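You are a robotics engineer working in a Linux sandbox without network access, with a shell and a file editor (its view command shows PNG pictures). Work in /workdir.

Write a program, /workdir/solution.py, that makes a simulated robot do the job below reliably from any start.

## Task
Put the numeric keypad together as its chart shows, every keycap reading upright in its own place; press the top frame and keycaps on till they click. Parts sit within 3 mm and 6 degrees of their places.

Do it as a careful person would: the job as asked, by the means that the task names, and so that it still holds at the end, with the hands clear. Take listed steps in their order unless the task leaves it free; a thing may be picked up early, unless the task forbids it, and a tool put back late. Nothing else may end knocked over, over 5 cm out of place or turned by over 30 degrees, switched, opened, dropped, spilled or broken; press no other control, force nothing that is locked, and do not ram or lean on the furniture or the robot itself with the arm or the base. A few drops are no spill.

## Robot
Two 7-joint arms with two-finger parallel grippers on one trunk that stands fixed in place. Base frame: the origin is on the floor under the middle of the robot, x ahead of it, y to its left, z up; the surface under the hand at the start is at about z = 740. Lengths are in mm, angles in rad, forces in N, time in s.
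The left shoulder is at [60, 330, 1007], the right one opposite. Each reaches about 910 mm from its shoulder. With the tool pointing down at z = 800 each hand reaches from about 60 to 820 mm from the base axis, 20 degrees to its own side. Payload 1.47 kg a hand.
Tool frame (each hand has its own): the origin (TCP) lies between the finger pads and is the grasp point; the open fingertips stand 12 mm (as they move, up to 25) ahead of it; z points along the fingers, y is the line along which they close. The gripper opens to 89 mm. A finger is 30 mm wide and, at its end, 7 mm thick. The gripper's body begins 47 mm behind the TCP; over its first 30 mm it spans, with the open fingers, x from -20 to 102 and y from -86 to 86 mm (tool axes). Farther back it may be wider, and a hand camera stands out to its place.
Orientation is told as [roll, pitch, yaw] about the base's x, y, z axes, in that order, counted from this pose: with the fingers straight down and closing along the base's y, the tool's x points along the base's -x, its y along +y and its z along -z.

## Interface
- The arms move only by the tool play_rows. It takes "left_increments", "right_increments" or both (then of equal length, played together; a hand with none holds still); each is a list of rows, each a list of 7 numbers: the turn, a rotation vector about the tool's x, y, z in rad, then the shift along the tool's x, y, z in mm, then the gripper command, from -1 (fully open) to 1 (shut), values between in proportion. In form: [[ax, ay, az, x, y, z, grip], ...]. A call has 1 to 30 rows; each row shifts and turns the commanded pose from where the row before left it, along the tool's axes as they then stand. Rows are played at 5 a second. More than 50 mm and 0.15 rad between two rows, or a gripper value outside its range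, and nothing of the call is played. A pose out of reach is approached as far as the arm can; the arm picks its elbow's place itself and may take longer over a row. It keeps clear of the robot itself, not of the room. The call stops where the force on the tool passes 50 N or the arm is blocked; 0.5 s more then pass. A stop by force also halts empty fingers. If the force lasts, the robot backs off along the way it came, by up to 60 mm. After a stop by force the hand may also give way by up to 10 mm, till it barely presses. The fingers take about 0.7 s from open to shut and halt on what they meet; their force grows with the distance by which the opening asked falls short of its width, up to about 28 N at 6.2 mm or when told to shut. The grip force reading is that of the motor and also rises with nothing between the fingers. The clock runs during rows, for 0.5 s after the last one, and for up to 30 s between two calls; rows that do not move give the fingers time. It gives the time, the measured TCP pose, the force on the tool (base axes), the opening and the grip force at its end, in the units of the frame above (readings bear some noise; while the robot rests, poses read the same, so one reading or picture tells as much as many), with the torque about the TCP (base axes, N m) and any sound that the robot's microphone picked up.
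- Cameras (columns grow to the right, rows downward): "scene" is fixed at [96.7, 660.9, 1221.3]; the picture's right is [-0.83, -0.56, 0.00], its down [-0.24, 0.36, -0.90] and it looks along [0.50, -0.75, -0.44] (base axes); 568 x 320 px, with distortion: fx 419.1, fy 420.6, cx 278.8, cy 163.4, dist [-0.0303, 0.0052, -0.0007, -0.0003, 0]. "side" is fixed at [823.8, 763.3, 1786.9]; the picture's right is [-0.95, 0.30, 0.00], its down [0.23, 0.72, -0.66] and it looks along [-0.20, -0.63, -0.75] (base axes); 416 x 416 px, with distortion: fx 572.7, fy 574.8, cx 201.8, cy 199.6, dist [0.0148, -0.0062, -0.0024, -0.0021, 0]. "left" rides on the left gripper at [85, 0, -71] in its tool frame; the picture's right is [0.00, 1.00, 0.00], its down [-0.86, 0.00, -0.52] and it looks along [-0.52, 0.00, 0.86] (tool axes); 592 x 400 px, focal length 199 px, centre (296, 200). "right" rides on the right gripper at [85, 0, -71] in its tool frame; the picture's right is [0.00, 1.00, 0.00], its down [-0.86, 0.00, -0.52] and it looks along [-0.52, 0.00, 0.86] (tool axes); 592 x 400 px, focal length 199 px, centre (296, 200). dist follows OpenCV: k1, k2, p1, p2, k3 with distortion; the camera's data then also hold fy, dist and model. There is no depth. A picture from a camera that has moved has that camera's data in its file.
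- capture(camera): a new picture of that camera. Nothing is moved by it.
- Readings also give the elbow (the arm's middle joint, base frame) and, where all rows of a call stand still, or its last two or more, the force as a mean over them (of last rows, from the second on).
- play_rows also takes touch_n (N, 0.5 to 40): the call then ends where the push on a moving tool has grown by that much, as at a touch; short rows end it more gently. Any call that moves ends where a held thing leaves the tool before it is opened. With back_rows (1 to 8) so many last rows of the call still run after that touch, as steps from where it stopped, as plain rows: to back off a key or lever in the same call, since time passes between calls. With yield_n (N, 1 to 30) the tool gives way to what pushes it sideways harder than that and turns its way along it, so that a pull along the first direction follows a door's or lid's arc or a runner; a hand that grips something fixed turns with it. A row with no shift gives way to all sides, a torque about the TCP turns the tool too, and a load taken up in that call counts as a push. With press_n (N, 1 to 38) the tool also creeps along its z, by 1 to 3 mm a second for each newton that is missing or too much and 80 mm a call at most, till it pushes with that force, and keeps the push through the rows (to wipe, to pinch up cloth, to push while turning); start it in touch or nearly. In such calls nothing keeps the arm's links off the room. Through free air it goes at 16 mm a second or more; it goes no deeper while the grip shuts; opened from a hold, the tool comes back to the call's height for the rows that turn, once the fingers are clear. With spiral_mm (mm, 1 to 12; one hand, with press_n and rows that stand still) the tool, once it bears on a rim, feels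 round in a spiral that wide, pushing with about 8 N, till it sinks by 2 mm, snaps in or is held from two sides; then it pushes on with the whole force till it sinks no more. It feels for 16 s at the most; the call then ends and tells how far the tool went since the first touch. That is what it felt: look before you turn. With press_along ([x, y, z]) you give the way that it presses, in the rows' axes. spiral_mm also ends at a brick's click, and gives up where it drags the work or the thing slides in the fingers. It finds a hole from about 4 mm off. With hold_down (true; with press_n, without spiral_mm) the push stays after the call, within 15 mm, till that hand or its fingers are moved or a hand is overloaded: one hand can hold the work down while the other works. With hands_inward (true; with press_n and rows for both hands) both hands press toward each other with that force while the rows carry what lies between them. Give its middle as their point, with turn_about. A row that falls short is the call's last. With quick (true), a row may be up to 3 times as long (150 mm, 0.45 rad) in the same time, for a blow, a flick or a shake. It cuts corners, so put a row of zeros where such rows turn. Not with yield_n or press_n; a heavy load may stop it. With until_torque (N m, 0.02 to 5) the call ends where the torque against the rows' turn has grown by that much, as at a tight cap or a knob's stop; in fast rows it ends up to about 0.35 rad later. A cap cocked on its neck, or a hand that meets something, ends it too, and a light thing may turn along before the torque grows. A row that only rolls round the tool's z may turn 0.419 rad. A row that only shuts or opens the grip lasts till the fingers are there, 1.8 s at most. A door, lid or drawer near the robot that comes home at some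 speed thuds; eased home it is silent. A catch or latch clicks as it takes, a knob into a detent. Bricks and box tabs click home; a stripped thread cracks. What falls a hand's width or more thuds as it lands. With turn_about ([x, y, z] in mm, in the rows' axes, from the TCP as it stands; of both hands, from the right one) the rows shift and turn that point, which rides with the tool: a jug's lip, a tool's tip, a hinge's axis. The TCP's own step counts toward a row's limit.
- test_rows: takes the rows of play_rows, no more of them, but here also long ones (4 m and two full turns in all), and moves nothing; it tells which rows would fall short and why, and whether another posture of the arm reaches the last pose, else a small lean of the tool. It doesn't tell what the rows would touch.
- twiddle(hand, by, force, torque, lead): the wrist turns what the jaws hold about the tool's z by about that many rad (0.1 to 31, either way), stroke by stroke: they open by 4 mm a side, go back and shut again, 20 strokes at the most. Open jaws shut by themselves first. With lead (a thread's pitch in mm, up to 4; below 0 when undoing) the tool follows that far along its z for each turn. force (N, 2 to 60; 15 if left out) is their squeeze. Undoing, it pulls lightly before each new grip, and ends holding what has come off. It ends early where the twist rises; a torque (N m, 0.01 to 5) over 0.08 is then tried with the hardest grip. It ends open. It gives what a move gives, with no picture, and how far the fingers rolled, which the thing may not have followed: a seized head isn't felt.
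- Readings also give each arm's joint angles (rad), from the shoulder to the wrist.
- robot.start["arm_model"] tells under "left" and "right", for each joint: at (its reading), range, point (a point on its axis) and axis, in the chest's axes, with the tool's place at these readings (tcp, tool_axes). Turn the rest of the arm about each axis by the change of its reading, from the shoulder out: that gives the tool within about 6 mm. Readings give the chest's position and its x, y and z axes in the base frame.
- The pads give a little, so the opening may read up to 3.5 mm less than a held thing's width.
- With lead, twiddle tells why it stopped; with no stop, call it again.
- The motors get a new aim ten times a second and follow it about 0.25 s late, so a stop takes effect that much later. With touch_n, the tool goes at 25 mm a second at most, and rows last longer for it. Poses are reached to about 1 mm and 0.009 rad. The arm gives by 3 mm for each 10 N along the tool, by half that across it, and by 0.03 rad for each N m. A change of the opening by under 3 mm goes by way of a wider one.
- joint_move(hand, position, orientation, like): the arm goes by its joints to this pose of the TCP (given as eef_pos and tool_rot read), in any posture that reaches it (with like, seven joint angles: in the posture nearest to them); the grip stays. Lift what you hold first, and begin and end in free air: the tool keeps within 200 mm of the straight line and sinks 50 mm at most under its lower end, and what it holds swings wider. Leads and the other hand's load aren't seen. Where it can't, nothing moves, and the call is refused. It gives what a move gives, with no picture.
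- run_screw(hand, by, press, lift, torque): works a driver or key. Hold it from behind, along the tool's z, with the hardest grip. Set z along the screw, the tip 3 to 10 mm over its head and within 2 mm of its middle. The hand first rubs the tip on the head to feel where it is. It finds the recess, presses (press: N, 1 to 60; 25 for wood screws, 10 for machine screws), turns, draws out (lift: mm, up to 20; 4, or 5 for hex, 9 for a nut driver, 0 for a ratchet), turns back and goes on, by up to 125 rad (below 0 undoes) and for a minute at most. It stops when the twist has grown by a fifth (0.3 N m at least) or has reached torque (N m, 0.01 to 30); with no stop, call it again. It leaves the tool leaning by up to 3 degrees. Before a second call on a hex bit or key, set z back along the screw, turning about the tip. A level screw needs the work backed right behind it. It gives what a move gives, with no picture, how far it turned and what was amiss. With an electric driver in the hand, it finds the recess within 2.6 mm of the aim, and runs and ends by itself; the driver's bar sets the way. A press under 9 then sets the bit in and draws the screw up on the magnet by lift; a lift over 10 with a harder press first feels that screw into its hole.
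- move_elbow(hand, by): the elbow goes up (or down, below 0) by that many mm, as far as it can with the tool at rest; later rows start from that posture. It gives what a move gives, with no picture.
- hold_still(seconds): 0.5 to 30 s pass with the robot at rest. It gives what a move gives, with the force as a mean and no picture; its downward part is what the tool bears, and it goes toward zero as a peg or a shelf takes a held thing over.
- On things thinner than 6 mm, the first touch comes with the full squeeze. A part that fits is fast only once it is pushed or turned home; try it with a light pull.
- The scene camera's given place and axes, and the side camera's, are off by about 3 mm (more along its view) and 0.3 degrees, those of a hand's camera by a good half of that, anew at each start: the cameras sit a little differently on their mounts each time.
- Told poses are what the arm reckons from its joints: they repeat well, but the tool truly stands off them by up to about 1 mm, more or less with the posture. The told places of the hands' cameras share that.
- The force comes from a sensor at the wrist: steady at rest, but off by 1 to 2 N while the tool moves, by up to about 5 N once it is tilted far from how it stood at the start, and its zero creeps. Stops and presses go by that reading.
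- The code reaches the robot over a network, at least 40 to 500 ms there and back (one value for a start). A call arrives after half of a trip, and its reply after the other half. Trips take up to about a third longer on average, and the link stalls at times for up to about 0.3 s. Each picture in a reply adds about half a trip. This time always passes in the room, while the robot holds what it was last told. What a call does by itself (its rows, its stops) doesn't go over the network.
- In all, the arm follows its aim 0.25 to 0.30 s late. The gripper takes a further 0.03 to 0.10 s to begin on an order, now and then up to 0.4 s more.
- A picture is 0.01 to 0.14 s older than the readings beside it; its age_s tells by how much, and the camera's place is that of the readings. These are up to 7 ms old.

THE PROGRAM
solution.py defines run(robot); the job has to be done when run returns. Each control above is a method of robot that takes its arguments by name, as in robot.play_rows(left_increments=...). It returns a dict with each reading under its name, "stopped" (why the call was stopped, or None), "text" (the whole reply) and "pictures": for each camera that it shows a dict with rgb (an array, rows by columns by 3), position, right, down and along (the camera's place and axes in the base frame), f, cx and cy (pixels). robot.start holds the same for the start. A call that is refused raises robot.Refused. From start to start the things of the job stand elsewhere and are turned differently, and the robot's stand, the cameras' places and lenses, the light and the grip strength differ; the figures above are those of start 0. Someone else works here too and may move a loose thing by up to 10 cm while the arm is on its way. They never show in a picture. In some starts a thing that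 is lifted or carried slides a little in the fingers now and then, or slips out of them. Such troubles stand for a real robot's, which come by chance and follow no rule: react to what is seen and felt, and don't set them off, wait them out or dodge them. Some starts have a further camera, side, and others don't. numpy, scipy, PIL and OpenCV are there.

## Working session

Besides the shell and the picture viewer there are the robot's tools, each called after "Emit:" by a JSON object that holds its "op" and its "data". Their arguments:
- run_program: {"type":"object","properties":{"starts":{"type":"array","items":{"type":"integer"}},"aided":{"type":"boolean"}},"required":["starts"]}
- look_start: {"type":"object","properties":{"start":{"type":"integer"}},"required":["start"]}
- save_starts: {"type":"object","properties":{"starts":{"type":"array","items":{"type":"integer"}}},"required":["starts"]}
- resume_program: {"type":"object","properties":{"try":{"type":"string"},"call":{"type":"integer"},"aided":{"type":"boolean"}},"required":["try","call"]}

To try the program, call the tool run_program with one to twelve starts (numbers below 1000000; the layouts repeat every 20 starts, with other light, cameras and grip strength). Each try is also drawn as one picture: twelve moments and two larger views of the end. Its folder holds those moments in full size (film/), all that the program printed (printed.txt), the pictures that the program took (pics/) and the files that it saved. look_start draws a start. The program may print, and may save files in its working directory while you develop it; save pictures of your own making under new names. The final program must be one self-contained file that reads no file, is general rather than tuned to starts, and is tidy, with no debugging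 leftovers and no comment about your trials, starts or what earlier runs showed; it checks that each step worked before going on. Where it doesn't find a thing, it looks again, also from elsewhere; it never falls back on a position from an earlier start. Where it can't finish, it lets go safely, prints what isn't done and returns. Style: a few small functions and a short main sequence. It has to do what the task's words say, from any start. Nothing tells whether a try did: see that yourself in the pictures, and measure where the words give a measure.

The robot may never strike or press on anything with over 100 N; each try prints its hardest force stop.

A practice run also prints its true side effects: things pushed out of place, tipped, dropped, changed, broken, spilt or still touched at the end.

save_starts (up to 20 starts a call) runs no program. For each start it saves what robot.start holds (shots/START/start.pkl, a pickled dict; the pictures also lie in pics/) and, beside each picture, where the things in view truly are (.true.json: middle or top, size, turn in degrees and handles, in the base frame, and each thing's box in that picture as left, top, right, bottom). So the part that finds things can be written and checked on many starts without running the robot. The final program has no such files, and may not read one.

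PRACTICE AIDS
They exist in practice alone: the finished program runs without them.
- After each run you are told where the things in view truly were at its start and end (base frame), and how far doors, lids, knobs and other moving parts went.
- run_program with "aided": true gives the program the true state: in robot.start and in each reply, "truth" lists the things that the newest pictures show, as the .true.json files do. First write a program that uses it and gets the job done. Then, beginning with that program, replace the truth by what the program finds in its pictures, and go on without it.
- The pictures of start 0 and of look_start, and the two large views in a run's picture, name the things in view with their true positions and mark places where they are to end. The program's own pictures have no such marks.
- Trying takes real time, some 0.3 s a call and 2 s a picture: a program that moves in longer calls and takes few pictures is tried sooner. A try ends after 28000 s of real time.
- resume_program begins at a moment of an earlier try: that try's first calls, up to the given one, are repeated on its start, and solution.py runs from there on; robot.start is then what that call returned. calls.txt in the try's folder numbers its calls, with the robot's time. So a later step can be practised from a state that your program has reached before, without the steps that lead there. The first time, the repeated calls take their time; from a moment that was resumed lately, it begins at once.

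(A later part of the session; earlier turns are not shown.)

```bash
cd /workdir/dev; sed -n 380,760p main.py; cat wrap.py; cat ed.py lg.sh
```

```text
        self.aim[3] = self.bearing(self.aim) + np.pi + self.outward * self.read("joint angles")[6]
        self.aim = self.pose()

    def read(self, name):
        return np.array(self.reply[f"{self.side}_{name}"])

    def pose(self):
        roll, pitch, yaw = self.read("tool_rot")
        return np.r_[self.read("eef_pos"), self.aim[3] + wrap(yaw - self.aim[3]), pitch, roll]

    def bearing(self, pose):
        x, y, _ = pose[:3] - SHOULDER[self.side]
        return np.arctan2(y, x)

    def wound(self, pose):
        """The same pose, with its yaw in the one turn that the wrist has."""
        return np.r_[pose[:3], self.bearing(pose) + (pose[3] - self.bearing(pose)) % (2 * np.pi), pose[4:]]

    def outline(self, opening):
        """The outermost points of the fingers, knuckles, camera, body and load, in the axes of a tool pose."""
        half = opening / 2
        return [*product((-15, 15), (-half - 7, half + 7), [-20]), *product((-20, 20), (-half - 42, half + 42), [45]),
                *product([-103], (-22, 22), [50]), *product((-30, 30), (-50, 50), [75]), (64, 0, 90), *self.load]

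    def strain(self, pose, table, opening=30):
        """0 for an easy pose, more near the limits of the arm or the room, infinite beyond them."""
        x, y, z = rotation(pose).inv().apply(SHOULDER[self.side] - pose[:3])
        stretch = np.hypot(np.hypot(x, y) - 76, z - 247)
        margins = [(645 - stretch) / 15, (stretch - 170) / 50, (table.clearance(placed(pose, self.outline(opening))) - 3) / 22,
                   abs(wrap(pose[3] - self.bearing(pose))) / 0.5]
        return np.inf if min(margins) < 0 else 10 * sum(max(0, 1 - margin) for margin in margins)

    def play(self, rows, **options):
        self.reply = self.robot.play_rows(**{f"{self.side}_increments": rows}, **options)
        self.clicked |= any(sound in str(self.reply.get("heard")) for sound in ("snap", "click"))
        return self.reply["stopped"]

    def stay(self, rows=1, **options):
        self.play([[0, 0, 0, 0, 0, 0, self.grip]] * rows, **options)

    def move(self, goal, step=40.0, **options):
        """Go straight to a pose; give the reason if the move was stopped."""
        change = goal - self.aim
        count = int(max(np.linalg.norm(change[:3]) / step, np.linalg.norm(change[3:]) / 0.14)) + 1
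        path, rows = np.linspace(self.aim, goal, count + 1), []
        for here, there in zip(path, path[1:]):
            back = rotation(here).inv()
            turn, shift = (back * rotation(there)).as_rotvec(), back.apply((there - here)[:3])
            rows.append(np.r_[DOWN @ turn, DOWN @ shift, self.grip].tolist())
        for first in range(0, count, 15):
            if step > 20:
                self.tuck_elbow()
            self.aim = path[min(first + 15, count)]
            if self.play(rows[first:first + 15], **options):
                self.aim = self.pose()
                return self.reply["stopped"]
        return None

    def tuck_elbow(self):
        """Raise the elbow if it has drifted to one side, where a wall or the other arm may be."""
        x, y, _ = self.read("elbow") - SHOULDER[self.side]
        if abs(y * np.cos(self.bearing(self.aim)) - x * np.sin(self.bearing(self.aim))) > 70:
            self.reply = self.robot.move_elbow(hand=self.side, by=150)

    def go(self, goal, step=40.0, **options):
        if self.move(goal, step, **options):
            raise Setback(self.reply["stopped"])

    def travel(self, goal, table):
        """Go to a pose, by way of the table's middle as far as the hand needs that to turn."""
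        start, goal = self.aim, self.wound(goal)
        routes, outline = [], self.outline(self.read("opening"))
        for pull in (0, 0.2, 0.4, 0.6, 0.8):
            detour = [np.r_[end[:2] + pull * ([480, 200 * self.outward] - end[:2]), end[2:]] for end in (start, goal)]
            stops = [start, *detour, goal] if pull else [start, goal]
            poses = np.vstack([np.linspace(here, there, 20) for here, there in zip(stops, stops[1:])])
            gap = min(table.clearance(placed(pose, outline)) for pose in poses)
            routes.append((stops[1:], min(gap, 20) - 5 * pull))
        for stop in best(routes)[0]:
            self.go(stop)

    def lower(self, goal, force):
        """Go down to a pose, slowly at the end, or till a touch; give how far above the pose that was."""
        goal = np.r_[goal[:3], self.aim[3] + wrap(goal[3] - self.aim[3]), goal[4:]]
        for height, step in ((min(self.aim[2] - goal[2], 20), 4), (10, 4), (0, 1.2)):
            if self.move(goal + height * UP, step, touch_n=force):
                break
        return self.aim[2] - goal[2]

    def press(self, force):
        """Push straight down, giving way sideways so as not to drag the keypad, and ease off again."""
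        self.stay(10, press_n=force, yield_n=2)
        self.stay(7, press_n=1, yield_n=2)
        self.aim = self.pose()

    def rise(self):
        """Lift the fingertips, and what they hold, clear of all that lies on the table."""
        self.move(np.r_[self.aim[:2], max(self.aim[2] + 5, TABLE + CARRY + 34), self.aim[3:]], 12)

    def jaws(self, opening):
        self.grip = float(np.clip(1 - 2 * opening / 89, -1, 1))
        self.stay()
        return self.read("opening")

    def let_go(self, by):
        self.jaws(self.read("opening") + by)
        self.load = []
        self.rise()

    def park(self):
        rest = self.wound(level(540, 390 * self.outward, 1000, self.outward * np.pi / 2))
        if np.linalg.norm(rest - self.aim) > 10:
            self.move(np.r_[self.aim[:2] + 0.3 * (rest - self.aim)[:2], max(self.aim[2], 920), self.aim[3:]])
            self.move(rest)

    def look(self):
        """Take a picture at rest. Its camera's place is steadier than the tool's reading, so it corrects `aim`."""
        self.stay()
        picture = self.robot.capture(camera=self.side)["pictures"][self.side]
        self.camera_offsets.append(camera_axes(picture) @ (self.read("eef_pos") - picture["position"]))
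        self.aim = np.r_[picture["position"] + np.median(self.camera_offsets, 0) @ camera_axes(picture), self.aim[3:]]
        return View(picture, self.mount, self.aim, self.read("opening"))


# ---------------------------------------------------------------- the job

class Job:
    def __init__(self, robot):
        self.left, self.right = Arm(robot, "left"), Arm(robot, "right")
        self.table, self.case, self.done, self.surveys = None, None, [], 0

    def use(self, arm):
        (self.left if arm is self.right else self.right).park()
        return arm

    def seat(self, part):
        return level(*placed(self.case, part.seat), self.case[3])

    def uppermost(self):
        """What shows of the keypad so far."""
        return FRAME if FRAME in self.done else FILLED_CASE if BOARD in self.done else CASE

    def survey(self, skip_keypad=False):
        """Map the table anew, each time from slightly different places."""
        x, views = (580, 640, 500)[self.surveys % 3], []
        self.surveys += 1
        for arm, y, lean in ((self.left, 230, 0), (self.right, -420, -0.3), (self.right, -300, 0), (self.right, -60, 0)):
            self.use(arm).go(arm.wound(np.array([x, y, 1000, arm.outward * np.pi / 2, lean, 0])))
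            views.append(arm.look())
            if skip_keypad:
                views[-1].hide(placed(self.case, corners((104, 164, 26))))
        self.table = TableMap(views)

    def look_at(self, arm, spot, ahead, yaw=None):
        """Take a close picture with the spot so far behind the fingers, turned as near to `yaw` as is easy."""
        wish, options = arm.aim[3] if yaw is None else yaw, []
        for turn, lean, short in product(np.radians(np.arange(0, 360, 15)), [0] if len(arm.load) else [0, 0.5], (0, 25, 50)):
            tool = np.r_[spot[:2], TABLE + CARRY + 35 + 20 * lean, wish + turn, lean, 0]
            tool[:2] += (ahead - 70 * lean) * np.array([np.cos(tool[3]), np.sin(tool[3])])
            tool[:2] -= short * np.array([np.cos(arm.bearing(spot)), np.sin(arm.bearing(spot))])
            options.append((tool, -arm.strain(tool, self.table) - abs(arm.wound(tool)[3] - wish) - 16 * lean - short / 8))
        tool, merit = best(options)
        if merit == -np.inf:
            raise Setback("no room to look at a part")
        if not len(arm.load) and abs(arm.read("opening") - 27) > 8:
            arm.jaws(27)
        self.use(arm).travel(tool, self.table)
        view = arm.look()
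        if len(arm.load):
            view.hide(placed(arm.aim, arm.load))
        return view

    def find(self, part, guess, yaw=None, ahead=45):
        """Measure the pose of the case, board or frame from close by."""
        view = self.look_at(self.right, guess, ahead, yaw)
        pose, score = locate_part(view, part, guess)
        if score < 0.6:
            raise Setback(f"the {part.name} is not where it seemed to be")
        return pose, view

    def calibrate(self):
        """Find the case, and from three sides of it learn how the right camera sits on its mount."""
        sights, guess = [], self.table.rough_pose(CASE)
        for twist in (5.3, 3.14, 1.0):
            sights.append(self.find(CASE, guess, self.right.bearing(guess) + twist))
        poses, views = zip(*sights)
        mount, case, misfit = solve_mount(views, poses)
        if misfit > 0.45:
            raise Setback("the views of the case disagree")
        self.right.mount, self.case = mount, case

    def find_case(self, guess, **viewpoint):
        """Measure the case again, by the uppermost part that is in it."""
        self.case, part = None, self.uppermost()
        pose, _ = self.find(part, guess + part.seat[2] * UP, **viewpoint)
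        self.case = level(*pose[:2], TABLE, pose[3])

    def plan_grasp(self, arm, part, pose, view, to_seat):
        """The easiest tool pose and jaw width to take the part with, or None."""
        options = []
        for grip, lean in product(part.grips, [0] if to_seat else [0, 0.3, 0.45, 0.6, 0.75, 0.9]):
            tool, opening = grasp_pose(part, pose, grip, lean), grip[1] + 10
            cost = arm.strain(tool, self.table, opening) + arm.strain(tool + CARRY * UP, self.table, opening) / 4
            cost += 10 * lean + opening / 10 + 0.3 * abs(arm.wound(tool)[3] - arm.aim[3])
            if to_seat:
                end = grasp_pose(part, self.seat(part), grip)
                cost += arm.strain(end, self.table, opening) + 0.5 * abs(arm.wound(end)[3] - arm.wound(tool)[3])
                if part.name in CHART[0] and grip[0] % 2 == 0:  # a finger would land on the frame's ridge
                    continue
            if part.name in KEYCAPS:
                beside = lattice(np.arange(-16, 17), np.outer([-1, 1], opening / 2 + np.arange(10)).ravel(), 0)
                crowded = (view.sample(view.tints, placed(level(*pose[:3], tool[3]), beside)).max(2) > 0.13).mean()
                cost += 300 * crowded
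            options.append((tool, grip[1], -cost))
        tool, width, merit = best(options)
        return (tool, width) if merit > -np.inf else None

    def pick(self, arm, part, pose, tool, width):
        """Lift the part; give the tool's pose and the part's at the moment of the grip."""
        arm.jaws(width + 10)
        self.use(arm).travel(tool + CARRY * UP, self.table)
        if arm.lower(tool, 5) > 2:
            raise Setback(f"the fingers met something beside {part.name}")
        if abs(arm.jaws(width - 12) - width) > 3:
            raise Setback(f"the fingers missed {part.name}")
        tool, across = arm.aim, rotation(tool).apply([0, 1, 0])
        pose = np.r_[pose[:3] + across * (across @ (tool[:3] - placed(pose, part.hold))), pose[3:]]
        arm.load = placed(carried(pose, tool, np.zeros(6)), corners((*part.size[:2], 9)))
        arm.go(tool + CARRY * UP, 12)
        return tool, pose

    def set_down(self, arm, tool):
        """Put the held part on the table, with the tool at about this pose."""
        arm.travel(tool + CARRY * UP, self.table)
        arm.lower(tool - 3 * UP, 3)
        arm.let_go(10)

    def bring_near(self, arm, part, pose, view):
        """Move a part to a spot from which the right hand can take it to its place."""
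        grasp = self.plan_grasp(arm, part, pose, view, False)
        if grasp is None:
            raise Setback(f"{part.name} is out of reach")
        tool, pose = self.pick(arm, part, pose, *grasp)
        spot = self.table.claim_spot(part, pose, {arm.side, "right"})
        goal = level(*spot, pose[3] + arm.bearing(spot) - arm.bearing(pose))
        self.set_down(arm, carried(tool, pose, goal))
        return goal

    def hover(self, part, tool, pose):
        """Bring the held part over its seat, measuring the case anew; give the part's pose there."""
        arm = self.right
        if part.faces:
            self.find_case(self.case, yaw=arm.wound(carried(tool, pose, self.seat(part)))[3], ahead=90)
        arm.travel(carried(tool, pose, np.r_[self.seat(part)[:2], TABLE + CARRY, self.case[3:]]), self.table)
        view = arm.look()
        held = carried(pose, tool, arm.aim)
        if part.faces:
            held, score = fit_edges(view, part, held, (3, 3, 2, 0.05, 0.05, 0.05), (9, 6, 4, 2, 2))
            return held if score > 0.45 and abs(held[4:]).max() < 0.15 else None
        view.hide(placed(held, corners(part.size)))
        for keycap in self.done[2:]:
            view.hide(placed(self.seat(keycap), corners(keycap.size)))
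        pose, score = fit_edges(view, FRAME, self.seat(FRAME), (1, 1, 0.1, 0.01, 0.001, 0.001), (5, 3, 2))
        self.case = level(*pose[:2], TABLE, pose[3]) if score > 0.5 else None
        return None if self.case is None else held

    def insert(self, part, held):
        """Lower the held part into its seat and press it till it clicks; give how far it stands over home."""
        arm, tool = self.right, carried(self.right.aim, held, self.seat(part))
        arm.clicked = False
        arm.lower(tool - 8 * UP, 4)
        for force in (18, 28) if part.clicks else (6,):
            if not arm.clicked and arm.aim[2] < tool[2] + 3.3:
                arm.press(force)
        return arm.aim[2] - tool[2]

    def fit(self, part, pose, grasp):
        """Take the part to its seat; if it does not go home, put it back where it lay."""
        arm = self.right
        tool, pose = self.pick(arm, part, pose, *grasp)
        held = self.hover(part, tool, pose)
        if held is None or self.insert(part, held) > 1.5 and not arm.clicked or part.clicks and not arm.clicked:
            arm.rise()
            self.set_down(arm, tool)
            raise Setback(f"{part.name} did not go home")
        self.done.append(part)
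        arm.let_go(4 if part.name in KEYCAPS else 8)

    def fit_plate(self, part):
        pose, view = self.find(part, self.table.rough_pose(part))
        if self.plan_grasp(self.right, part, pose, view, True) is None:
            pose, view = self.find(part, self.bring_near(self.right, part, pose, view))
        grasp = self.plan_grasp(self.right, part, pose, view, True)
        if grasp is None:
            raise Setback("the case is out of reach")
        self.fit(part, pose, grasp)

    def handle_spot(self, spot):
        """Read what lies at a spot and fit it, or else bring it nearer and give its new place."""
        right, left = (np.linalg.norm((spot - SHOULDER[side])[:2]) for side in ("right", "left"))
        arm = self.right if right < max(712, left) else self.left
        view = self.look_at(arm, spot, 72)
        sign, pose, score = read_keycap(view, spot)
        part = KEYCAPS[sign]
        if score < 0.86 or part in self.done:
            return None
        grasp = self.plan_grasp(arm, part, pose, view, True) if arm is self.right else None
        return self.fit(part, pose, grasp) if grasp else self.bring_near(arm, part, pose, view)[:3]

    def fit_keycaps(self):
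        """Work through the small things on the map, the right hand's first."""
        spots = sorted(self.table.small_things(), key=lambda spot: np.linalg.norm(spot - SHOULDER["right"]))
        brought = []
        for spot in spots:
            if len(brought) < len(self.missing()) and self.case is not None:
                brought += [new for new in [self.attempt(self.handle_spot, spot)] if new is not None]
        for spot in brought:
            if self.case is not None:
                self.attempt(self.handle_spot, spot)

    def missing(self):
        return [part for part in (BOARD, FRAME, *KEYCAPS.values()) if part not in self.done]

    def attempt(self, step, *arguments):
        """Run a step; after a setback, let go and lift the hands."""
        try:
            return step(*arguments)
        except Setback as setback:
            print("setback:", setback)
            for arm in (self.left, self.right):
                if arm.aim[2] < 900:
                    arm.let_go(6)
            return None

    def work(self):
        """Look over the table and do all that is left to do."""
        if self.case is None or FRAME not in self.done:
            self.survey()
        if not self.right.mount.any():
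            self.calibrate()
        elif self.case is None:
            self.find_case()
        for part in (BOARD, FRAME):
            if part not in self.done:
                self.fit_plate(part)
        self.survey(skip_keypad=True)
        self.fit_keycaps()


def run(robot):
    job = Job(robot)
    for _ in range(5):
        if job.missing():
            job.attempt(job.work)
    job.right.park()
    job.left.park()
    print("not done:" if job.missing() else "the keypad is together", ", ".join(part.name for part in job.missing()))


# ======== debug wrapper (development only)
import pickle, time, builtins
np.set_printoptions(precision=2, suppress=True, linewidth=200)
_log = open('log.txt', 'w')
_S = dict(n=0, truth={}, clock=0, calls=0)
_NAMES = dict(zip([*'0123456789+=', 'ENTER'], [n + ' keycap' for n in 'zero one two three four five six seven eight nine plus equals enter'.split()]))
def log(*a):
    builtins.print(f"[{_S['calls']} {_S['clock']:.0f}s]", *a, file=_log, flush=True)
def print(*a):
    log('PRINT', *a); builtins.print(f"[{_S['calls']}]", *[str(x)[:110] for x in a])
def _p(p): return 'None' if p is None else f"({p[0]:.1f},{p[1]:.1f},{p[2]:.1f}|" + ','.join(f'{np.degrees(wrap(a)):.1f}' for a in p[3:]) + ')'
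def _t(name):
    t = _S['truth'].get(_NAMES.get(name, 'keypad case' if 'case' in name else name))
    return f" TRUE {t['centre']} {t['yaw']} tilt {t['tilt']}" if t else ''
def _hook(owner, name, after):
    f = owner[name] if isinstance(owner, dict) else getattr(owner, name)
    def g(*a, **k):
        r = f(*a, **k); after(r, *a, **k); return r
    owner.__setitem__(name, g) if isinstance(owner, dict) else setattr(owner, name, g)
def _play(r, arm, rows, **k):
    o = arm.reply; _S['clock'] = o['clock']; _S['calls'] += 1
    for t in o.get('truth') or []:
        old = _S['truth'].get(t['name']); _S['truth'][t['name']] = t
        if old and np.linalg.norm(np.subtract(old['centre'], t['centre'])) > 3 and (arm.read('grip_force') < 3 or np.linalg.norm(arm.pose()[:3] - t['centre']) > 100):
            log('MOVED', t['name'], old['centre'], old['yaw'], '->', t['centre'], t['yaw'], t['tilt'], 'hand', _p(arm.pose()))
    extra = {k: v for k, v in o.items() if not k.startswith(('left', 'right', 'chest', 'text', 'truth', 'pictures', 'clock', 'stop')) and v}
    if r or extra or k.get('press_n', 0) > 1: log('  call', arm.side, k, _p(arm.pose()), 'F', arm.read('ft_force'), arm.read('torque')[:2], 'op', arm.read('opening'), arm.read('grip_force'), 'touch' if r and 'as was asked' in r else r, extra or '')
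    if arm.read('elbow')[2] < 1040 or not 130 < abs(arm.read('elbow')[1]) < 450: log('  elbow', arm.side, _p(arm.pose()), arm.read('elbow'), arm.read('joint angles'))
_hook(Arm, 'play', _play)
_te = Arm.tuck_elbow
def _tuck(arm):
    o = arm.reply; _te(arm)
    if arm.reply is not o: _S['calls'] += 1; _S['tucks'] = _S.get('tucks', 0) + 1
Arm.tuck_elbow = _tuck
def _look(v, arm):
    _S['n'] += 1; _S['calls'] += 1; v.n = _S['n']
    P = {k: x for k, x in v.picture.items() if k != 'rgb'}
    pickle.dump(dict(picture=P, mount=arm.mount, opening=arm.read('opening'), tool=arm.aim, truth=dict(_S['truth']), side=arm.side), open(f'v{v.n:03}.pkl', 'wb'))
    cv2.imwrite(f'v{v.n:03}.png', v.picture['rgb'][..., ::-1])
_hook(Arm, 'look', _look)
G = globals()
_fits = []
def _rec(*a): _fits.append(a); pickle.dump(_fits, open('fits.pkl', 'wb'))
_hook(G, 'locate_part', lambda r, v, part, g: sys._getframe(2).f_code.co_name not in ('rough_pose', '<listcomp>') and log('locate', v.n, part.name, _p(g), '->', _p(r[0]), f'{r[1]:.2f}', _t(part.name)))
_hook(G, 'read_keycap', lambda r, v, s, *a: (_rec('read', v.n, *r), log('read', v.n, s[:3], '->', r[0], _p(r[1]), f'{r[2]:.3f}', _t(r[0]))))
_hook(G, 'solve_mount', lambda r, *a: log('mount', r[0][:3], r[0][3:] * 1000, _p(r[1]), f'{r[2]:.2f}'))
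import sys
def _from(n): return sys._getframe(3).f_code.co_name not in n
_hook(G, 'fit_print', lambda r, v, s, g, *a: _from(('read_keycap', '<listcomp>')) and (_rec('held', v.n, s, *r, g), log('  print', v.n, s, _p(g), 'off', (rotation(g) * rotation(r[0]).inv() * rotation(level(0, 0, 0, np.arctan2(v.axes[2, 1], v.axes[2, 0]))).inv()).apply((r[0] - g)[:3]), np.degrees((r[0] - g)[3:]), f'{r[1]:.2f}', _t(s))))
_hook(G, 'fit_edges', lambda r, v, part, g, *a: _from(('locate_part',)) and (_rec('edges', v.n, part.name, *r, g), log('  edges', v.n, part.name, _p(r[0]), 'off', (r[0] - g)[:3], np.degrees((r[0] - g)[3:]), f'{r[1]:.2f}')))
_hook(Job, 'pick', lambda r, j, arm, part, *a: log('picked', arm.side, part.name, 'tool', _p(r[0]), 'op', arm.read('opening'), arm.read('grip_force'), _t(part.name)))
_hook(Job, 'insert', lambda r, j, part, held: log('insert', part.name, r, 'seat', _p(j.seat(part)), _t(part.name)))
_hook(Job, 'set_down', lambda r, j, arm, tool, *a: log('set_down', arm.side, _p(tool)))
def _survey(r, j, *a, **k):
    T = j.table; im = np.uint8(np.clip(np.dstack([T.tall * .3 + ~T.seen * .3, T.tints[..., 1] + T.busy * .15, T.tints[..., 0]]) * 400, 0, 255))
    sp = T.small_things()
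    for s in sp: cv2.circle(im, (int((s[1] + 860) / 2), int((s[0] - 200) / 2)), 12, (255, 255, 255))
    cv2.imwrite(f'map{j.surveys}.png', im[::-1, ::-1]); log('survey', j.surveys, len(sp))
_hook(Job, 'survey', _survey)
_hook(Job, '__init__', lambda r, j, *a: _S.update(job=j))
_run = run
def run(robot):
    t0 = time.time(); c0 = time.process_time()
    _run(robot)
    log('real', time.time() - t0, 'cpu', time.process_time() - c0, 'pics', _S['n'], 'tucks', _S.get('tucks'), 'camoff', np.median(_S['job'].right.camera_offsets, 0))
def edit(*pairs,f='main.py'):
    s=open(f).read()
    for a,b in pairs:
        assert s.count(a)==1,(s.count(a),a)
        s=s.replace(a,b)
    open(f,'w').write(s)
#!/bin/bash
sed -e 's/TRUE/T/; s/ tilt 0//; s/\.0\b//g; s/  */ /g; s/; the commanded pose is now the measured one//' /workdir/runs/$1/log.txt | cut -c1-${2:-180}
```

```bash
cd /workdir; ls runs; ls runs/014*; cat dev/dv.py dev/mont.py; cat tr.py; python3 tr.py | head -60
```

```text
002_start0
003_start14
004_start0
005_start0
006_start0
007_start0
008_start17
008_start18
008_start4
008_start9
009_start0
010_start4
011_start0
011_start17
011_start4
012_start17
013_start0
014_start0
014_start17
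014_start4
014_start6
runs/014_start0:
calls.txt
film
film.png
fits.pkl
log.txt
map1.png
map2.png
map3.png
map4.png
map5.png
map6.png
pics
printed.txt
solution.py
v001.pkl
v001.png
v002.pkl
v002.png
v003.pkl
v003.png
v004.pkl
v004.png
v005.pkl
v005.png
v006.pkl
v006.png
v007.pkl
v007.png
v008.pkl
v008.png
v009.pkl
v009.png
v010.pkl
v010.png
v011.pkl
v011.png
v012.pkl
v012.png
v013.pkl
v013.png
v014.pkl
v014.png
v015.pkl
v015.png
v016.pkl
v016.png
v017.pkl
v017.png
v018.pkl
v018.png
v019.pkl
v019.png
v020.pkl
v020.png
v021.pkl
v021.png
v022.pkl
v022.png
v023.pkl
v023.png
v024.pkl
v024.png
v025.pkl
v025.png
v026.pkl
v026.png
v027.pkl
v027.png
v028.pkl
v028.png
v029.pkl
v029.png
v030.pkl
v030.png
v031.pkl
v031.png
v032.pkl
v032.png
v033.pkl
v033.png
v034.pkl
v034.png
v035.pkl
v035.png
v036.pkl
v036.png
v037.pkl
v037.png
v038.pkl
v038.png
v039.pkl
v039.png
v040.pkl
v040.png
v041.pkl
v041.png
v042.pkl
v042.png
v043.pkl
v043.png
v044.pkl
v044.png
v045.pkl
v045.png
v046.pkl
v046.png
v047.pkl
v047.png
v048.pkl
v048.png
v049.pkl
v049.png
v050.pkl
v050.png
v051.pkl
v051.png
v052.pkl
v052.png
v053.pkl
v053.png
v054.pkl
v054.png
v055.pkl
v055.png
v056.pkl
v056.png
v057.pkl
v057.png
v058.pkl
v058.png
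v059.pkl
v059.png
v060.pkl
v060.png
v061.pkl
v061.png
v062.pkl
v062.png
v063.pkl
v063.png
v064.pkl
v064.png
v065.pkl
v065.png
v066.pkl
v066.png
v067.pkl
v067.png
v068.pkl
v068.png
v069.pkl
v069.png
v070.pkl
v070.png
v071.pkl
v071.png
v072.pkl
v072.png
v073.pkl
v073.png
v074.pkl
v074.png
v075.pkl
v075.png
v076.pkl
v076.png
v077.pkl
v077.png
v078.pkl
v078.png
v079.pkl
v079.png
v080.pkl
v080.png
v081.pkl
v081.png
v082.pkl
v082.png
v083.pkl
v083.png
v084.pkl
v084.png

runs/014_start17:
calls.txt
film
film.png
log.txt
map1.png
map2.png
pics
printed.txt
solution.py
v001.pkl
v001.png
v002.pkl
v002.png
v003.pkl
v003.png
v004.pkl
v004.png
v005.pkl
v005.png
v006.pkl
v006.png
v007.pkl
v007.png
v008.pkl
v008.png
v009.pkl
v009.png
v010.pkl
v010.png
v011.pkl
v011.png
v012.pkl
v012.png

runs/014_start4:
calls.txt
film
film.png
fits.pkl
log.txt
map1.png
map2.png
map3.png
map4.png
map5.png
pics
printed.txt
solution.py
v001.pkl
v001.png
v002.pkl
v002.png
v003.pkl
v003.png
v004.pkl
v004.png
v005.pkl
v005.png
v006.pkl
v006.png
v007.pkl
v007.png
v008.pkl
v008.png
v009.pkl
v009.png
v010.pkl
v010.png
v011.pkl
v011.png
v012.pkl
v012.png
v013.pkl
v013.png
v014.pkl
v014.png
v015.pkl
v015.png
v016.pkl
v016.png
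v017.pkl
v017.png
v018.pkl
v018.png
v019.pkl
v019.png
v020.pkl
v020.png
v021.pkl
v021.png
v022.pkl
v022.png
v023.pkl
v023.png
v024.pkl
v024.png
v025.pkl
v025.png
v026.pkl
v026.png
v027.pkl
v027.png
v028.pkl
v028.png
v029.pkl
v029.png
v030.pkl
v030.png
v031.pkl
v031.png
v032.pkl
v032.png
v033.pkl
v033.png

runs/014_start6:
calls.txt
film
film.png
fits.pkl
log.txt
map1.png
map2.png
map3.png
map4.png
map5.png
map6.png
pics
printed.txt
solution.py
v001.pkl
v001.png
v002.pkl
v002.png
v003.pkl
v003.png
v004.pkl
v004.png
v005.pkl
v005.png
v006.pkl
v006.png
v007.pkl
v007.png
v008.pkl
v008.png
v009.pkl
v009.png
v010.pkl
v010.png
v011.pkl
v011.png
v012.pkl
v012.png
v013.pkl
v013.png
v014.pkl
v014.png
v015.pkl
v015.png
v016.pkl
v016.png
v017.pkl
v017.png
v018.pkl
v018.png
v019.pkl
v019.png
v020.pkl
v020.png
v021.pkl
v021.png
v022.pkl
v022.png
v023.pkl
v023.png
v024.pkl
v024.png
v025.pkl
v025.png
v026.pkl
v026.png
v027.pkl
v027.png
v028.pkl
v028.png
v029.pkl
v029.png
v030.pkl
v030.png
v031.pkl
v031.png
v032.pkl
v032.png
v033.pkl
v033.png
v034.pkl
v034.png
v035.pkl
v035.png
v036.pkl
v036.png
v037.pkl
v037.png
v038.pkl
v038.png
v039.pkl
v039.png
v040.pkl
v040.png
v041.pkl
v041.png
v042.pkl
v042.png
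v043.pkl
v043.png
v044.pkl
v044.png
v045.pkl
v045.png
v046.pkl
v046.png
v047.pkl
v047.png
v048.pkl
v048.png
v049.pkl
v049.png
v050.pkl
v050.png
v051.pkl
v051.png
v052.pkl
v052.png
v053.pkl
v053.png
v054.pkl
v054.png
v055.pkl
v055.png
v056.pkl
v056.png
v057.pkl
v057.png
v058.pkl
v058.png
v059.pkl
v059.png
v060.pkl
v060.png
v061.pkl
v061.png
v062.pkl
v062.png
v063.pkl
v063.png
v064.pkl
v064.png
v065.pkl
v065.png
v066.pkl
v066.png
v067.pkl
v067.png
v068.pkl
v068.png
v069.pkl
v069.png
v070.pkl
v070.png
v071.pkl
v071.png
v072.pkl
v072.png
v073.pkl
v073.png
v074.pkl
v074.png
v075.pkl
v075.png
v076.pkl
v076.png
v077.pkl
v077.png
v078.pkl
v078.png
v079.pkl
v079.png
import pickle,cv2,numpy as np,glob
from mont import mont
import main as M
np.set_printoptions(precision=3,suppress=True,linewidth=200)
def rd(run): return sorted(glob.glob(f'/workdir/runs/{run}'))[-1]
def loadv(run,n):
    f=f'{rd(run)}/v{n:03}'; d=pickle.load(open(f+'.pkl','rb')); d['picture']['rgb']=cv2.imread(f+'.png')[...,::-1].copy()
    v=M.View(d['picture'],d['mount'],d['tool'],d['opening']); v.d=d; return v
def top(v,pose,w,h,res,z=0):
    xs=(np.arange(int(w*res))+.5)/res-w/2; ys=h/2-(np.arange(int(h*res))+.5)/res
    X,Y=np.meshgrid(xs,ys)
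    uv=v.project(M.placed(pose,np.stack([X,Y,np.full_like(X,z)],-1)))
    return np.clip(cv2.remap(v.rgb,np.float32(uv),None,cv2.INTER_CUBIC),0,255).astype(np.uint8)[...,::-1].copy()
NAMES = dict(zip([*'0123456789+=','ENTER'], [n + ' keycap' for n in 'zero one two three four five six seven eight nine plus equals enter'.split()]))
import sys,cv2,numpy as np
def mont(ims,cols,out,scale=1):
    ims=[cv2.resize(i,None,fx=scale,fy=scale,interpolation=cv2.INTER_CUBIC if scale>1 else cv2.INTER_AREA) for i in ims]
    ims=[i if i.ndim==3 else cv2.cvtColor(i,cv2.COLOR_GRAY2BGR) for i in ims]
    h=max(i.shape[0] for i in ims);w=max(i.shape[1] for i in ims)
    M=np.zeros((h*((len(ims)+cols-1)//cols),w*cols,3),np.uint8)
    for k,i in enumerate(ims): M[k//cols*h:k//cols*h+i.shape[0],k%cols*w:k%cols*w+i.shape[1]]=i
    cv2.imwrite(out,M)
if __name__=='__main__':
    mont([cv2.imread(f) for f in sys.argv[3:]],int(sys.argv[1]),'/tmp/m.png',float(sys.argv[2]))
import json,glob,pickle
def truth(s):
    T={}
    for f in glob.glob(f'shots/{s}/pics/*.true.json'):
        for t in json.load(open(f))['things']: T[t['name']]=t
    return T
if __name__=='__main__':
  for s in range(20):
    T=truth(s); d=pickle.load(open(f'shots/{s}/start.pkl','rb'))
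    print(s,len(T),d['left_eef_pos'],d['left_tool_rot'],d['right_eef_pos'],d['right_tool_rot'],d['chest position'],list(d['pictures']))
    print('   ','; '.join(f"{n.replace(' keycap','')} {t['centre'][0]:.0f},{t['centre'][1]:.0f},{t['foot_top_z'][0]:.0f} y{t['yaw']:.0f}"+(f" T{t['tilt']}" if t['tilt'] else '') for n,t in T.items()))
    print('   ',{tuple(t['size']) for t in T.values()})
0 16 [616.2, 216.1, 979.7] [0.0, 0.0, 0.0] [377.3, -103.9, 1065.3] [0.0, 0.002, 0.0] [0.1, -0.1, 1007.0] ['scene', 'right', 'left', 'side']
    keypad case 572,-60,740 y-90; switch board 554,-229,740 y-114; top frame 659,-402,740 y108; seven 478,57,740 y-103; eight 677,76,740 y-29; nine 505,244,740 y69; four 546,148,740 y-2; five 614,185,740 y-23; six 717,7,740 y-80; one 549,76,740 y-32; two 571,35,740 y-84; three 399,190,740 y-178; zero 663,143,740 y-79; plus 445,-28,740 y2; equals 747,163,740 y-53; enter 690,-161,740 y-153
    {(18.0, 18.0, 12.0), (92.0, 144.0, 13.0), (54.0, 18.0, 12.0), (104.0, 164.0, 18.0), (104.0, 164.0, 20.0)}
1 16 [451.8, 202.8, 986.0] [0.0, 0.0, 0.002] [423.0, -188.1, 1005.0] [0.0, 0.0, 0.002] [0.1, -0.1, 1006.9] ['scene', 'right', 'left', 'side']
    keypad case 532,-147,740 y-177; switch board 589,-306,740 y-88; top frame 542,-503,740 y-123; seven 647,-112,740 y-143; eight 526,105,740 y36; nine 678,-28,740 y-11; four 610,101,740 y-27; five 657,87,740 y-146; six 425,129,740 y-15; one 379,-127,740 y38; two 685,38,740 y107; three 446,-275,740 y-5; zero 646,172,740 y6; plus 497,194,740 y22; equals 704,136,740 y74; enter 584,-19,740 y-32
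    {(18.0, 18.0, 12.0), (92.0, 144.0, 13.0), (54.0, 18.0, 12.0), (104.0, 164.0, 18.0), (104.0, 164.0, 20.0)}
2 16 [431.5, 167.0, 1005.8] [0.0, 0.0, 0.0] [428.0, -175.5, 1032.1] [0.002, 0.0, 0.0] [-0.0, 0.0, 1006.9] ['scene', 'right', 'left', 'side']
    keypad case 572,-160,740 y-90; switch board 476,-284,740 y-101; top frame 650,-355,740 y-14; seven 401,-122,740 y-36; eight 690,-99,740 y-79; nine 731,49,740 y-2; four 642,-72,740 y160; five 671,60,740 y-22; six 432,-82,740 y-124; one 604,225,740 y93; two 572,97,740 y-35; three 629,178,740 y143; zero 432,71,740 y-100; plus 524,-45,740 y-159; equals 618,50,740 y-23; enter 581,0,740 y-150
    {(18.0, 18.0, 12.0), (92.0, 144.0, 13.0), (54.0, 18.0, 12.0), (104.0, 164.0, 18.0), (104.0, 164.0, 20.0)}
3 16 [444.6, 128.8, 1012.8] [0.0, 0.002, 0.002] [491.0, -281.8, 1008.6] [0.002, 0.0, 0.002] [-0.1, 0.1, 1006.9] ['scene', 'right', 'left', 'side']
    keypad case 591,-272,740 y-99; switch board 390,-432,740 y-174; top frame 599,-588,740 y151; seven 492,-25,740 y135; eight 571,-68,740 y131; nine 573,-166,740 y-99; four 462,-121,740 y23; five 583,-115,740 y15; six 647,-180,740 y47; one 797,29,740 y-44; two 648,-124,740 y161; three 432,-57,740 y69; zero 547,129,740 y132; plus 708,117,740 y77; equals 609,23,740 y-129; enter 629,-25,740 y-160
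    {(18.0, 18.0, 12.0), (92.0, 144.0, 13.0), (54.0, 18.0, 12.0), (104.0, 164.0, 18.0), (104.0, 164.0, 20.0)}
4 16 [449.9, 107.3, 1047.1] [0.002, 0.0, 0.0] [378.8, -265.6, 1087.3] [0.0, -0.002, 0.0] [-0.0, -0.2, 1007.1] ['scene', 'right', 'left', 'side']
    keypad case 411,-314,740 y83; switch board 667,-405,740 y119; top frame 638,-587,740 y61; seven 753,-166,740 y-176; eight 563,52,740 y140; nine 493,-52,740 y44; four 688,103,740 y-75; five 663,-186,740 y-117; six 712,-168,740 y66; one 475,-212,740 y13; two 608,-135,740 y-5; three 737,-266,740 y158; zero 819,21,740 y37; plus 474,-124,740 y-107; equals 554,-165,740 y-142; enter 675,-57,740 y151
    {(18.0, 18.0, 12.0), (92.0, 144.0, 13.0), (54.0, 18.0, 12.0), (104.0, 164.0, 18.0), (104.0, 164.0, 20.0)}
5 16 [491.2, 87.9, 1030.5] [-0.002, -0.001, 0.0] [464.2, -360.2, 1011.7] [0.0, 0.0, 0.0] [-0.2, -0.1, 1006.9] ['scene', 'right', 'left', 'side']
    keypad case 407,-160,740 y16; switch board 648,-240,740 y-161; top frame 538,-548,740 y-20; seven 302,-23,740 y-60; eight 537,-193,740 y-16; nine 562,-22,740 y-145; four 526,-421,740 y-54; five 510,-46,740 y1; six 522,77,740 y175; one 730,-42,740 y-32; two 684,-37,740 y1; three 404,111,740 y179; zero 598,41,740 y43; plus 555,-127,740 y-18; equals 528,-312,740 y40; enter 650,139,740 y-175
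    {(18.0, 18.0, 12.0), (92.0, 144.0, 13.0), (54.0, 18.0, 12.0), (104.0, 164.0, 18.0), (104.0, 164.0, 20.0)}
6 16 [431.3, 167.8, 1025.5] [0.0, 0.0, 0.0] [428.0, -176.1, 1035.3] [-0.002, 0.0, 0.0] [0.2, -0.0, 1007.1] ['scene', 'right', 'left', 'side']
    keypad case 657,-144,740 y-76; switch board 491,-293,740 y-89; top frame 577,-507,740 y36; seven 394,168,740 y155; eight 545,242,740 y162; nine 734,34,740 y-110; four 649,24,740 y6; five 526,-133,740 y-126; six 484,-74,740 y-93; one 634,-47,740 y-104; two 378,-108,740 y-46; three 513,36,740 y-27; zero 438,-102,740 y28; plus 831,136,740 y75; equals 598,164,740 y-122; enter 657,88,740 y-168
    {(18.0, 18.0, 12.0), (92.0, 144.0, 13.0), (54.0, 18.0, 12.0), (104.0, 164.0, 18.0), (104.0, 164.0, 20.0)}
7 16 [433.5, 162.5, 1029.3] [0.0, 0.0, 0.0] [567.0, -308.9, 995.4] [0.0, -0.001, -0.002] [-0.1, -0.1, 1007.0] ['scene', 'right', 'left', 'side']
    keypad case 553,-128,740 y178; switch board 477,-314,740 y-116; top frame 424,-510,740 y-36; seven 676,-110,740 y-57; eight 452,-102,740 y-71; nine 540,249,740 y171; four 660,16,740 y42; five 599,13,740 y43; six 577,94,740 y-50; one 620,67,740 y-167; two 466,-23,740 y109; three 442,142,740 y-96; zero 674,67,740 y122; plus 695,198,740 y121; equals 660,-298,740 y16; enter 444,198,740 y7
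    {(18.0, 18.0, 12.0), (92.0, 144.0, 13.0), (54.0, 18.0, 12.0), (104.0, 164.0, 18.0), (104.0, 164.0, 20.0)}
8 16 [390.1, 33.2, 1086.4] [0.0, 0.003, 0.002] [428.5, -333.3, 1002.5] [0.0, 0.0, 0.002] [-0.0, -0.1, 1007.1] ['scene', 'right', 'left', 'side']
    keypad case 551,-225,740 y-91; switch board 559,-414,740 y75; top frame 564,-598,740 y102; seven 340,-194,740 y130; eight 463,122,740 y-144; nine 648,-48,740 y-132; four 682,-306,740 y-48; five 579,-78,740 y-144; six 393,18,740 y-109; one 505,-87,740 y171; two 705,-38,740 y13; three 678,132,740 y-98; zero 440,-88,740 y-135; plus 654,-94,740 y6; equals 564,65,740 y-66; enter 708,29,740 y-33
    {(18.0, 18.0, 12.0), (92.0, 144.0, 13.0), (54.0, 18.0, 12.0), (104.0, 164.0, 18.0), (104.0, 164.0, 20.0)}
9 16 [442.4, 137.3, 1041.2] [0.0, 0.0, 0.002] [496.9, -282.2, 1030.2] [-0.002, 0.002, 0.0] [0.1, -0.3, 1006.9] ['scene', 'right', 'left', 'side']
    keypad case 698,-133,740 y8; switch board 514,-287,740 y-84; top frame 593,-472,740 y171; seven 421,66,740 y-45; eight 657,134,740 y118; nine 518,94,740 y-154; four 496,-181,740 y-168; five 403,107,740 y31; six 639,-4,740 y137; one 708,212,740 y-88; two 733,66,740 y90; three 561,-86,740 y72; zero 571,-176,740 y-24; plus 676,52,740 y-175; equals 632,49,740 y-129; enter 539,16,740 y22
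    {(18.0, 18.0, 12.0), (92.0, 144.0, 13.0), (54.0, 18.0, 12.0), (104.0, 164.0, 18.0), (104.0, 164.0, 20.0)}
10 16 [449.8, 214.0, 1033.5] [0.0, -0.001, 0.002] [433.4, -242.8, 1029.0] [-0.002, 0.001, 0.0] [0.0, -0.0, 1007.1] ['scene', 'right', 'left', 'side']
    keypad case 566,-191,740 y-90; switch board 509,-326,740 y90; top frame 583,-516,740 y-142; seven 587,162,740 y-61; eight 402,-206,740 y97; nine 631,-109,740 y49; four 589,-44,740 y146; five 556,45,740 y145; six 729,-279,740 y-162; one 581,99,740 y-21; two 693,-75,740 y109; three 345,50,740 y-123; zero 421,-114,740 y-82; plus 460,-88,740 y132; equals 716,8,740 y132; enter 738,124,740 y-162
    {(18.0, 18.0, 12.0), (92.0, 144.0, 13.0), (54.0, 18.0, 12.0), (104.0, 164.0, 18.0), (104.0, 164.0, 20.0)}
11 16 [447.5, 117.0, 1041.2] [0.0, 0.0, 0.0] [418.0, -198.5, 1063.1] [-0.003, -0.002, -0.002] [-0.2, 0.2, 1007.2] ['scene', 'right', 'left', 'side']
    keypad case 572,-210,740 y-90; switch board 595,-376,740 y-116; top frame 534,-537,740 y-100; seven 693,84,740 y-27; eight 688,-61,740 y38; nine 480,28,740 y-113; four 685,-197,740 y90; five 604,-25,740 y22; six 425,-175,740 y-89; one 824,118,740 y-148; two 333,-157,740 y38; three 482,137,740 y130; zero 560,55,740 y-135; plus 582,189,740 y103; equals 707,-132,740 y64; enter 544,-91,740 y12
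    {(18.0, 18.0, 12.0), (92.0, 144.0, 13.0), (54.0, 18.0, 12.0), (104.0, 164.0, 18.0), (104.0, 164.0, 20.0)}
12 16 [448.8, 114.5, 1034.4] [0.0, -0.002, 0.0] [425.9, -181.1, 1061.5] [0.0, -0.002, 0.0] [-0.1, -0.1, 1007.0] ['scene', 'right', 'left', 'side']
    keypad case 582,-174,740 y-91; switch board 518,-310,740 y-90; top frame 660,-492,740 y127; seven 656,-55,740 y-42; eight 661,47,740 y44; nine 410,-82,740 y-61; four 588,13,740 y99; five 520,-66,740 y-56; six 378,120,740 y-31; one 596,-71,740 y165; two 716,-141,740 y-56; three 699,-27,740 y-108; zero 758,99,740 y-52; plus 464,17,740 y58; equals 682,-338,740 y-146; enter 635,133,740 y-71
    {(18.0, 18.0, 12.0), (92.0, 144.0, 13.0), (54.0, 18.0, 12.0), (104.0, 164.0, 18.0), (104.0, 164.0, 20.0)}
13 16 [434.3, 160.3, 1048.5] [0.0, 0.0, 0.0] [437.9, -149.7, 986.0] [0.0, 0.0, 0.0] [-0.0, 0.2, 1006.8] ['scene', 'right', 'left', 'side']
    keypad case 572,-160,740 y-90; switch board 588,-303,740 y88; top frame 402,-464,740 y1; seven 740,188,740 y24; eight 728,-239,740 y-5; nine 577,143,740 y-9; four 554,-23,740 y155; five 449,-46,740 y-40; six 700,-164,740 y21; one 636,-56,740 y7; two 588,29,740 y-69; three 708,44,740 y36; zero 635,134,740 y47; plus 635,0,740 y84; equals 514,230,740 y14; enter 543,51,740 y99
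    {(18.0, 18.0, 12.0), (92.0, 144.0, 13.0), (54.0, 18.0, 12.0), (104.0, 164.0, 18.0), (104.0, 164.0, 20.0)}
14 16 [456.4, 78.1, 988.7] [0.0, -0.002, 0.002] [451.3, -283.9, 1001.9] [-0.002, 0.0, 0.003] [0.1, -0.0, 1007.1] ['scene', 'right', 'left', 'side']
    keypad case 399,-261,740 y79; switch board 565,-413,740 y-71; top frame 561,-640,740 y-45; seven 526,53,740 y134; eight 675,-123,740 y108; nine 681,-362,740 y129; four 405,-159,740 y174; five 465,108,740 y-52; six 625,-145,740 y52; one 540,-95,740 y52; two 672,-258,740 y90; three 492,-70,740 y-46; zero 714,95,740 y-69; plus 694,-64,740 y179; equals 555,-182,740 y-160; enter 568,-284,740 y57
    {(18.0, 18.0, 12.0), (92.0, 144.0, 13.0), (54.0, 18.0, 12.0), (104.0, 164.0, 18.0), (104.0, 164.0, 20.0)}
15 16 [441.7, 137.3, 1060.1] [0.0, 0.0, 0.002] [425.4, -182.3, 1054.6] [-0.001, -0.002, 0.0] [-0.1, -0.0, 1007.1] ['scene', 'right', 'left', 'side']
    keypad case 587,-119,740 y-89; switch board 544,-282,740 y-63; top frame 423,-509,740 y-32; seven 715,-203,740 y177; eight 519,-33,740 y165; nine 559,4,740 y122; four 641,60,740 y-19; five 441,6,740 y-105; six 420,-110,740 y113; one 754,79,740 y24; two 495,170,740 y80; three 697,-98,740 y-16; zero 448,58,740 y116; plus 674,13,740 y170; equals 696,-243,740 y3; enter 708,135,740 y-180
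    {(18.0, 18.0, 12.0), (92.0, 144.0, 13.0), (54.0, 18.0, 12.0), (104.0, 164.0, 18.0), (104.0, 164.0, 20.0)}
16 16 [436.0, 153.5, 990.0] [-0.002, 0.003, -0.002] [425.7, -182.1, 1029.2] [0.003, 0.0, 0.0] [-0.0, -0.1, 1006.8] ['scene', 'right', 'left', 'side']
    keypad case 632,-228,740 y71; switch board 688,-420,740 y-19; top frame 495,-489,740 y59; seven 536,225,740 y38; eight 432,-42,740 y46; nine 616,164,740 y85; four 768,154,740 y-168; five 535,61,740 y143; six 519,-70,740 y-165; one 614,28,740 y-116; two 675,-93,740 y-132; three 451,4,740 y-140; zero 564,-57,740 y-121; plus 433,-214,740 y2; equals 337,43,740 y95; enter 397,58,740 y80
    {(18.0, 18.0, 12.0), (92.0, 144.0, 13.0), (54.0, 18.0, 12.0), (104.0, 164.0, 18.0), (104.0, 164.0, 20.0)}
17 16 [488.9, 316.7, 1020.4] [0.0, 0.0, 0.001] [376.9, -106.2, 1068.4] [0.0, -0.002, 0.002] [0.2, 0.1, 1007.2] ['scene', 'right', 'left', 'side']
    keypad case 638,-37,740 y-65; switch board 600,-231,740 y-60; top frame 685,-442,740 y176; seven 590,246,740 y-10; eight 660,252,740 y-97; nine 396,-9,740 y129; four 444,-97,740 y23; five 594,157,740 y-136; six 357,97,740 y178; one 658,91,740 y-114; two 479,218,740 y116; three 421,35,740 y-111; zero 702,184,740 y142; plus 501,88,740 y17; equals 506,174,740 y-121; enter 419,188,740 y14
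    {(18.0, 18.0, 12.0), (92.0, 144.0, 13.0), (54.0, 18.0, 12.0), (104.0, 164.0, 18.0), (104.0, 164.0, 20.0)}
18 16 [446.9, 121.3, 1020.2] [0.0, 0.0, 0.0] [444.1, -287.6, 1016.0] [0.0, 0.0, 0.0] [0.0, 0.0, 1007.1] ['scene', 'right', 'left', 'side']
    keypad case 463,-329,740 y11; switch board 647,-394,740 y124; top frame 498,-601,740 y-55; seven 367,-47,740 y-173; eight 621,100,740 y38; nine 634,142,740 y-13; four 631,52,740 y-79; five 478,41,740 y135; six 578,-262,740 y35; one 567,-105,740 y-83; two 635,-28,740 y-59; three 669,-126,740 y142; zero 437,137,740 y4; plus 609,-136,740 y-41; equals 782,49,740 y123; enter 664,-209,740 y-144
    {(18.0, 18.0, 12.0), (92.0, 144.0, 13.0), (54.0, 18.0, 12.0), (104.0, 164.0, 18.0), (104.0, 164.0, 20.0)}
19 16 [440.7, 141.3, 1045.5] [0.0, -0.002, 0.0] [428.1, -175.6, 998.9] [0.0, 0.0, 0.0] [0.0, 0.1, 1007.0] ['scene', 'right', 'left', 'side']
    keypad case 584,-157,740 y11; switch board 680,-377,740 y101; top frame 463,-528,740 y-27; seven 790,158,740 y-28; eight 600,177,740 y178; nine 529,193,740 y-83; four 732,-114,740 y-50; five 471,-90,740 y-95; six 589,93,740 y-122; one 372,-49,740 y38; two 637,154,740 y157; three 553,-319,740 y14; zero 730,109,740 y68; plus 447,-222,740 y-100; equals 676,-158,740 y179; enter 680,33,740 y137
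    {(18.0, 18.0, 12.0), (92.0, 144.0, 13.0), (54.0, 18.0, 12.0), (104.0, 164.0, 18.0), (104.0, 164.0, 20.0)}
```

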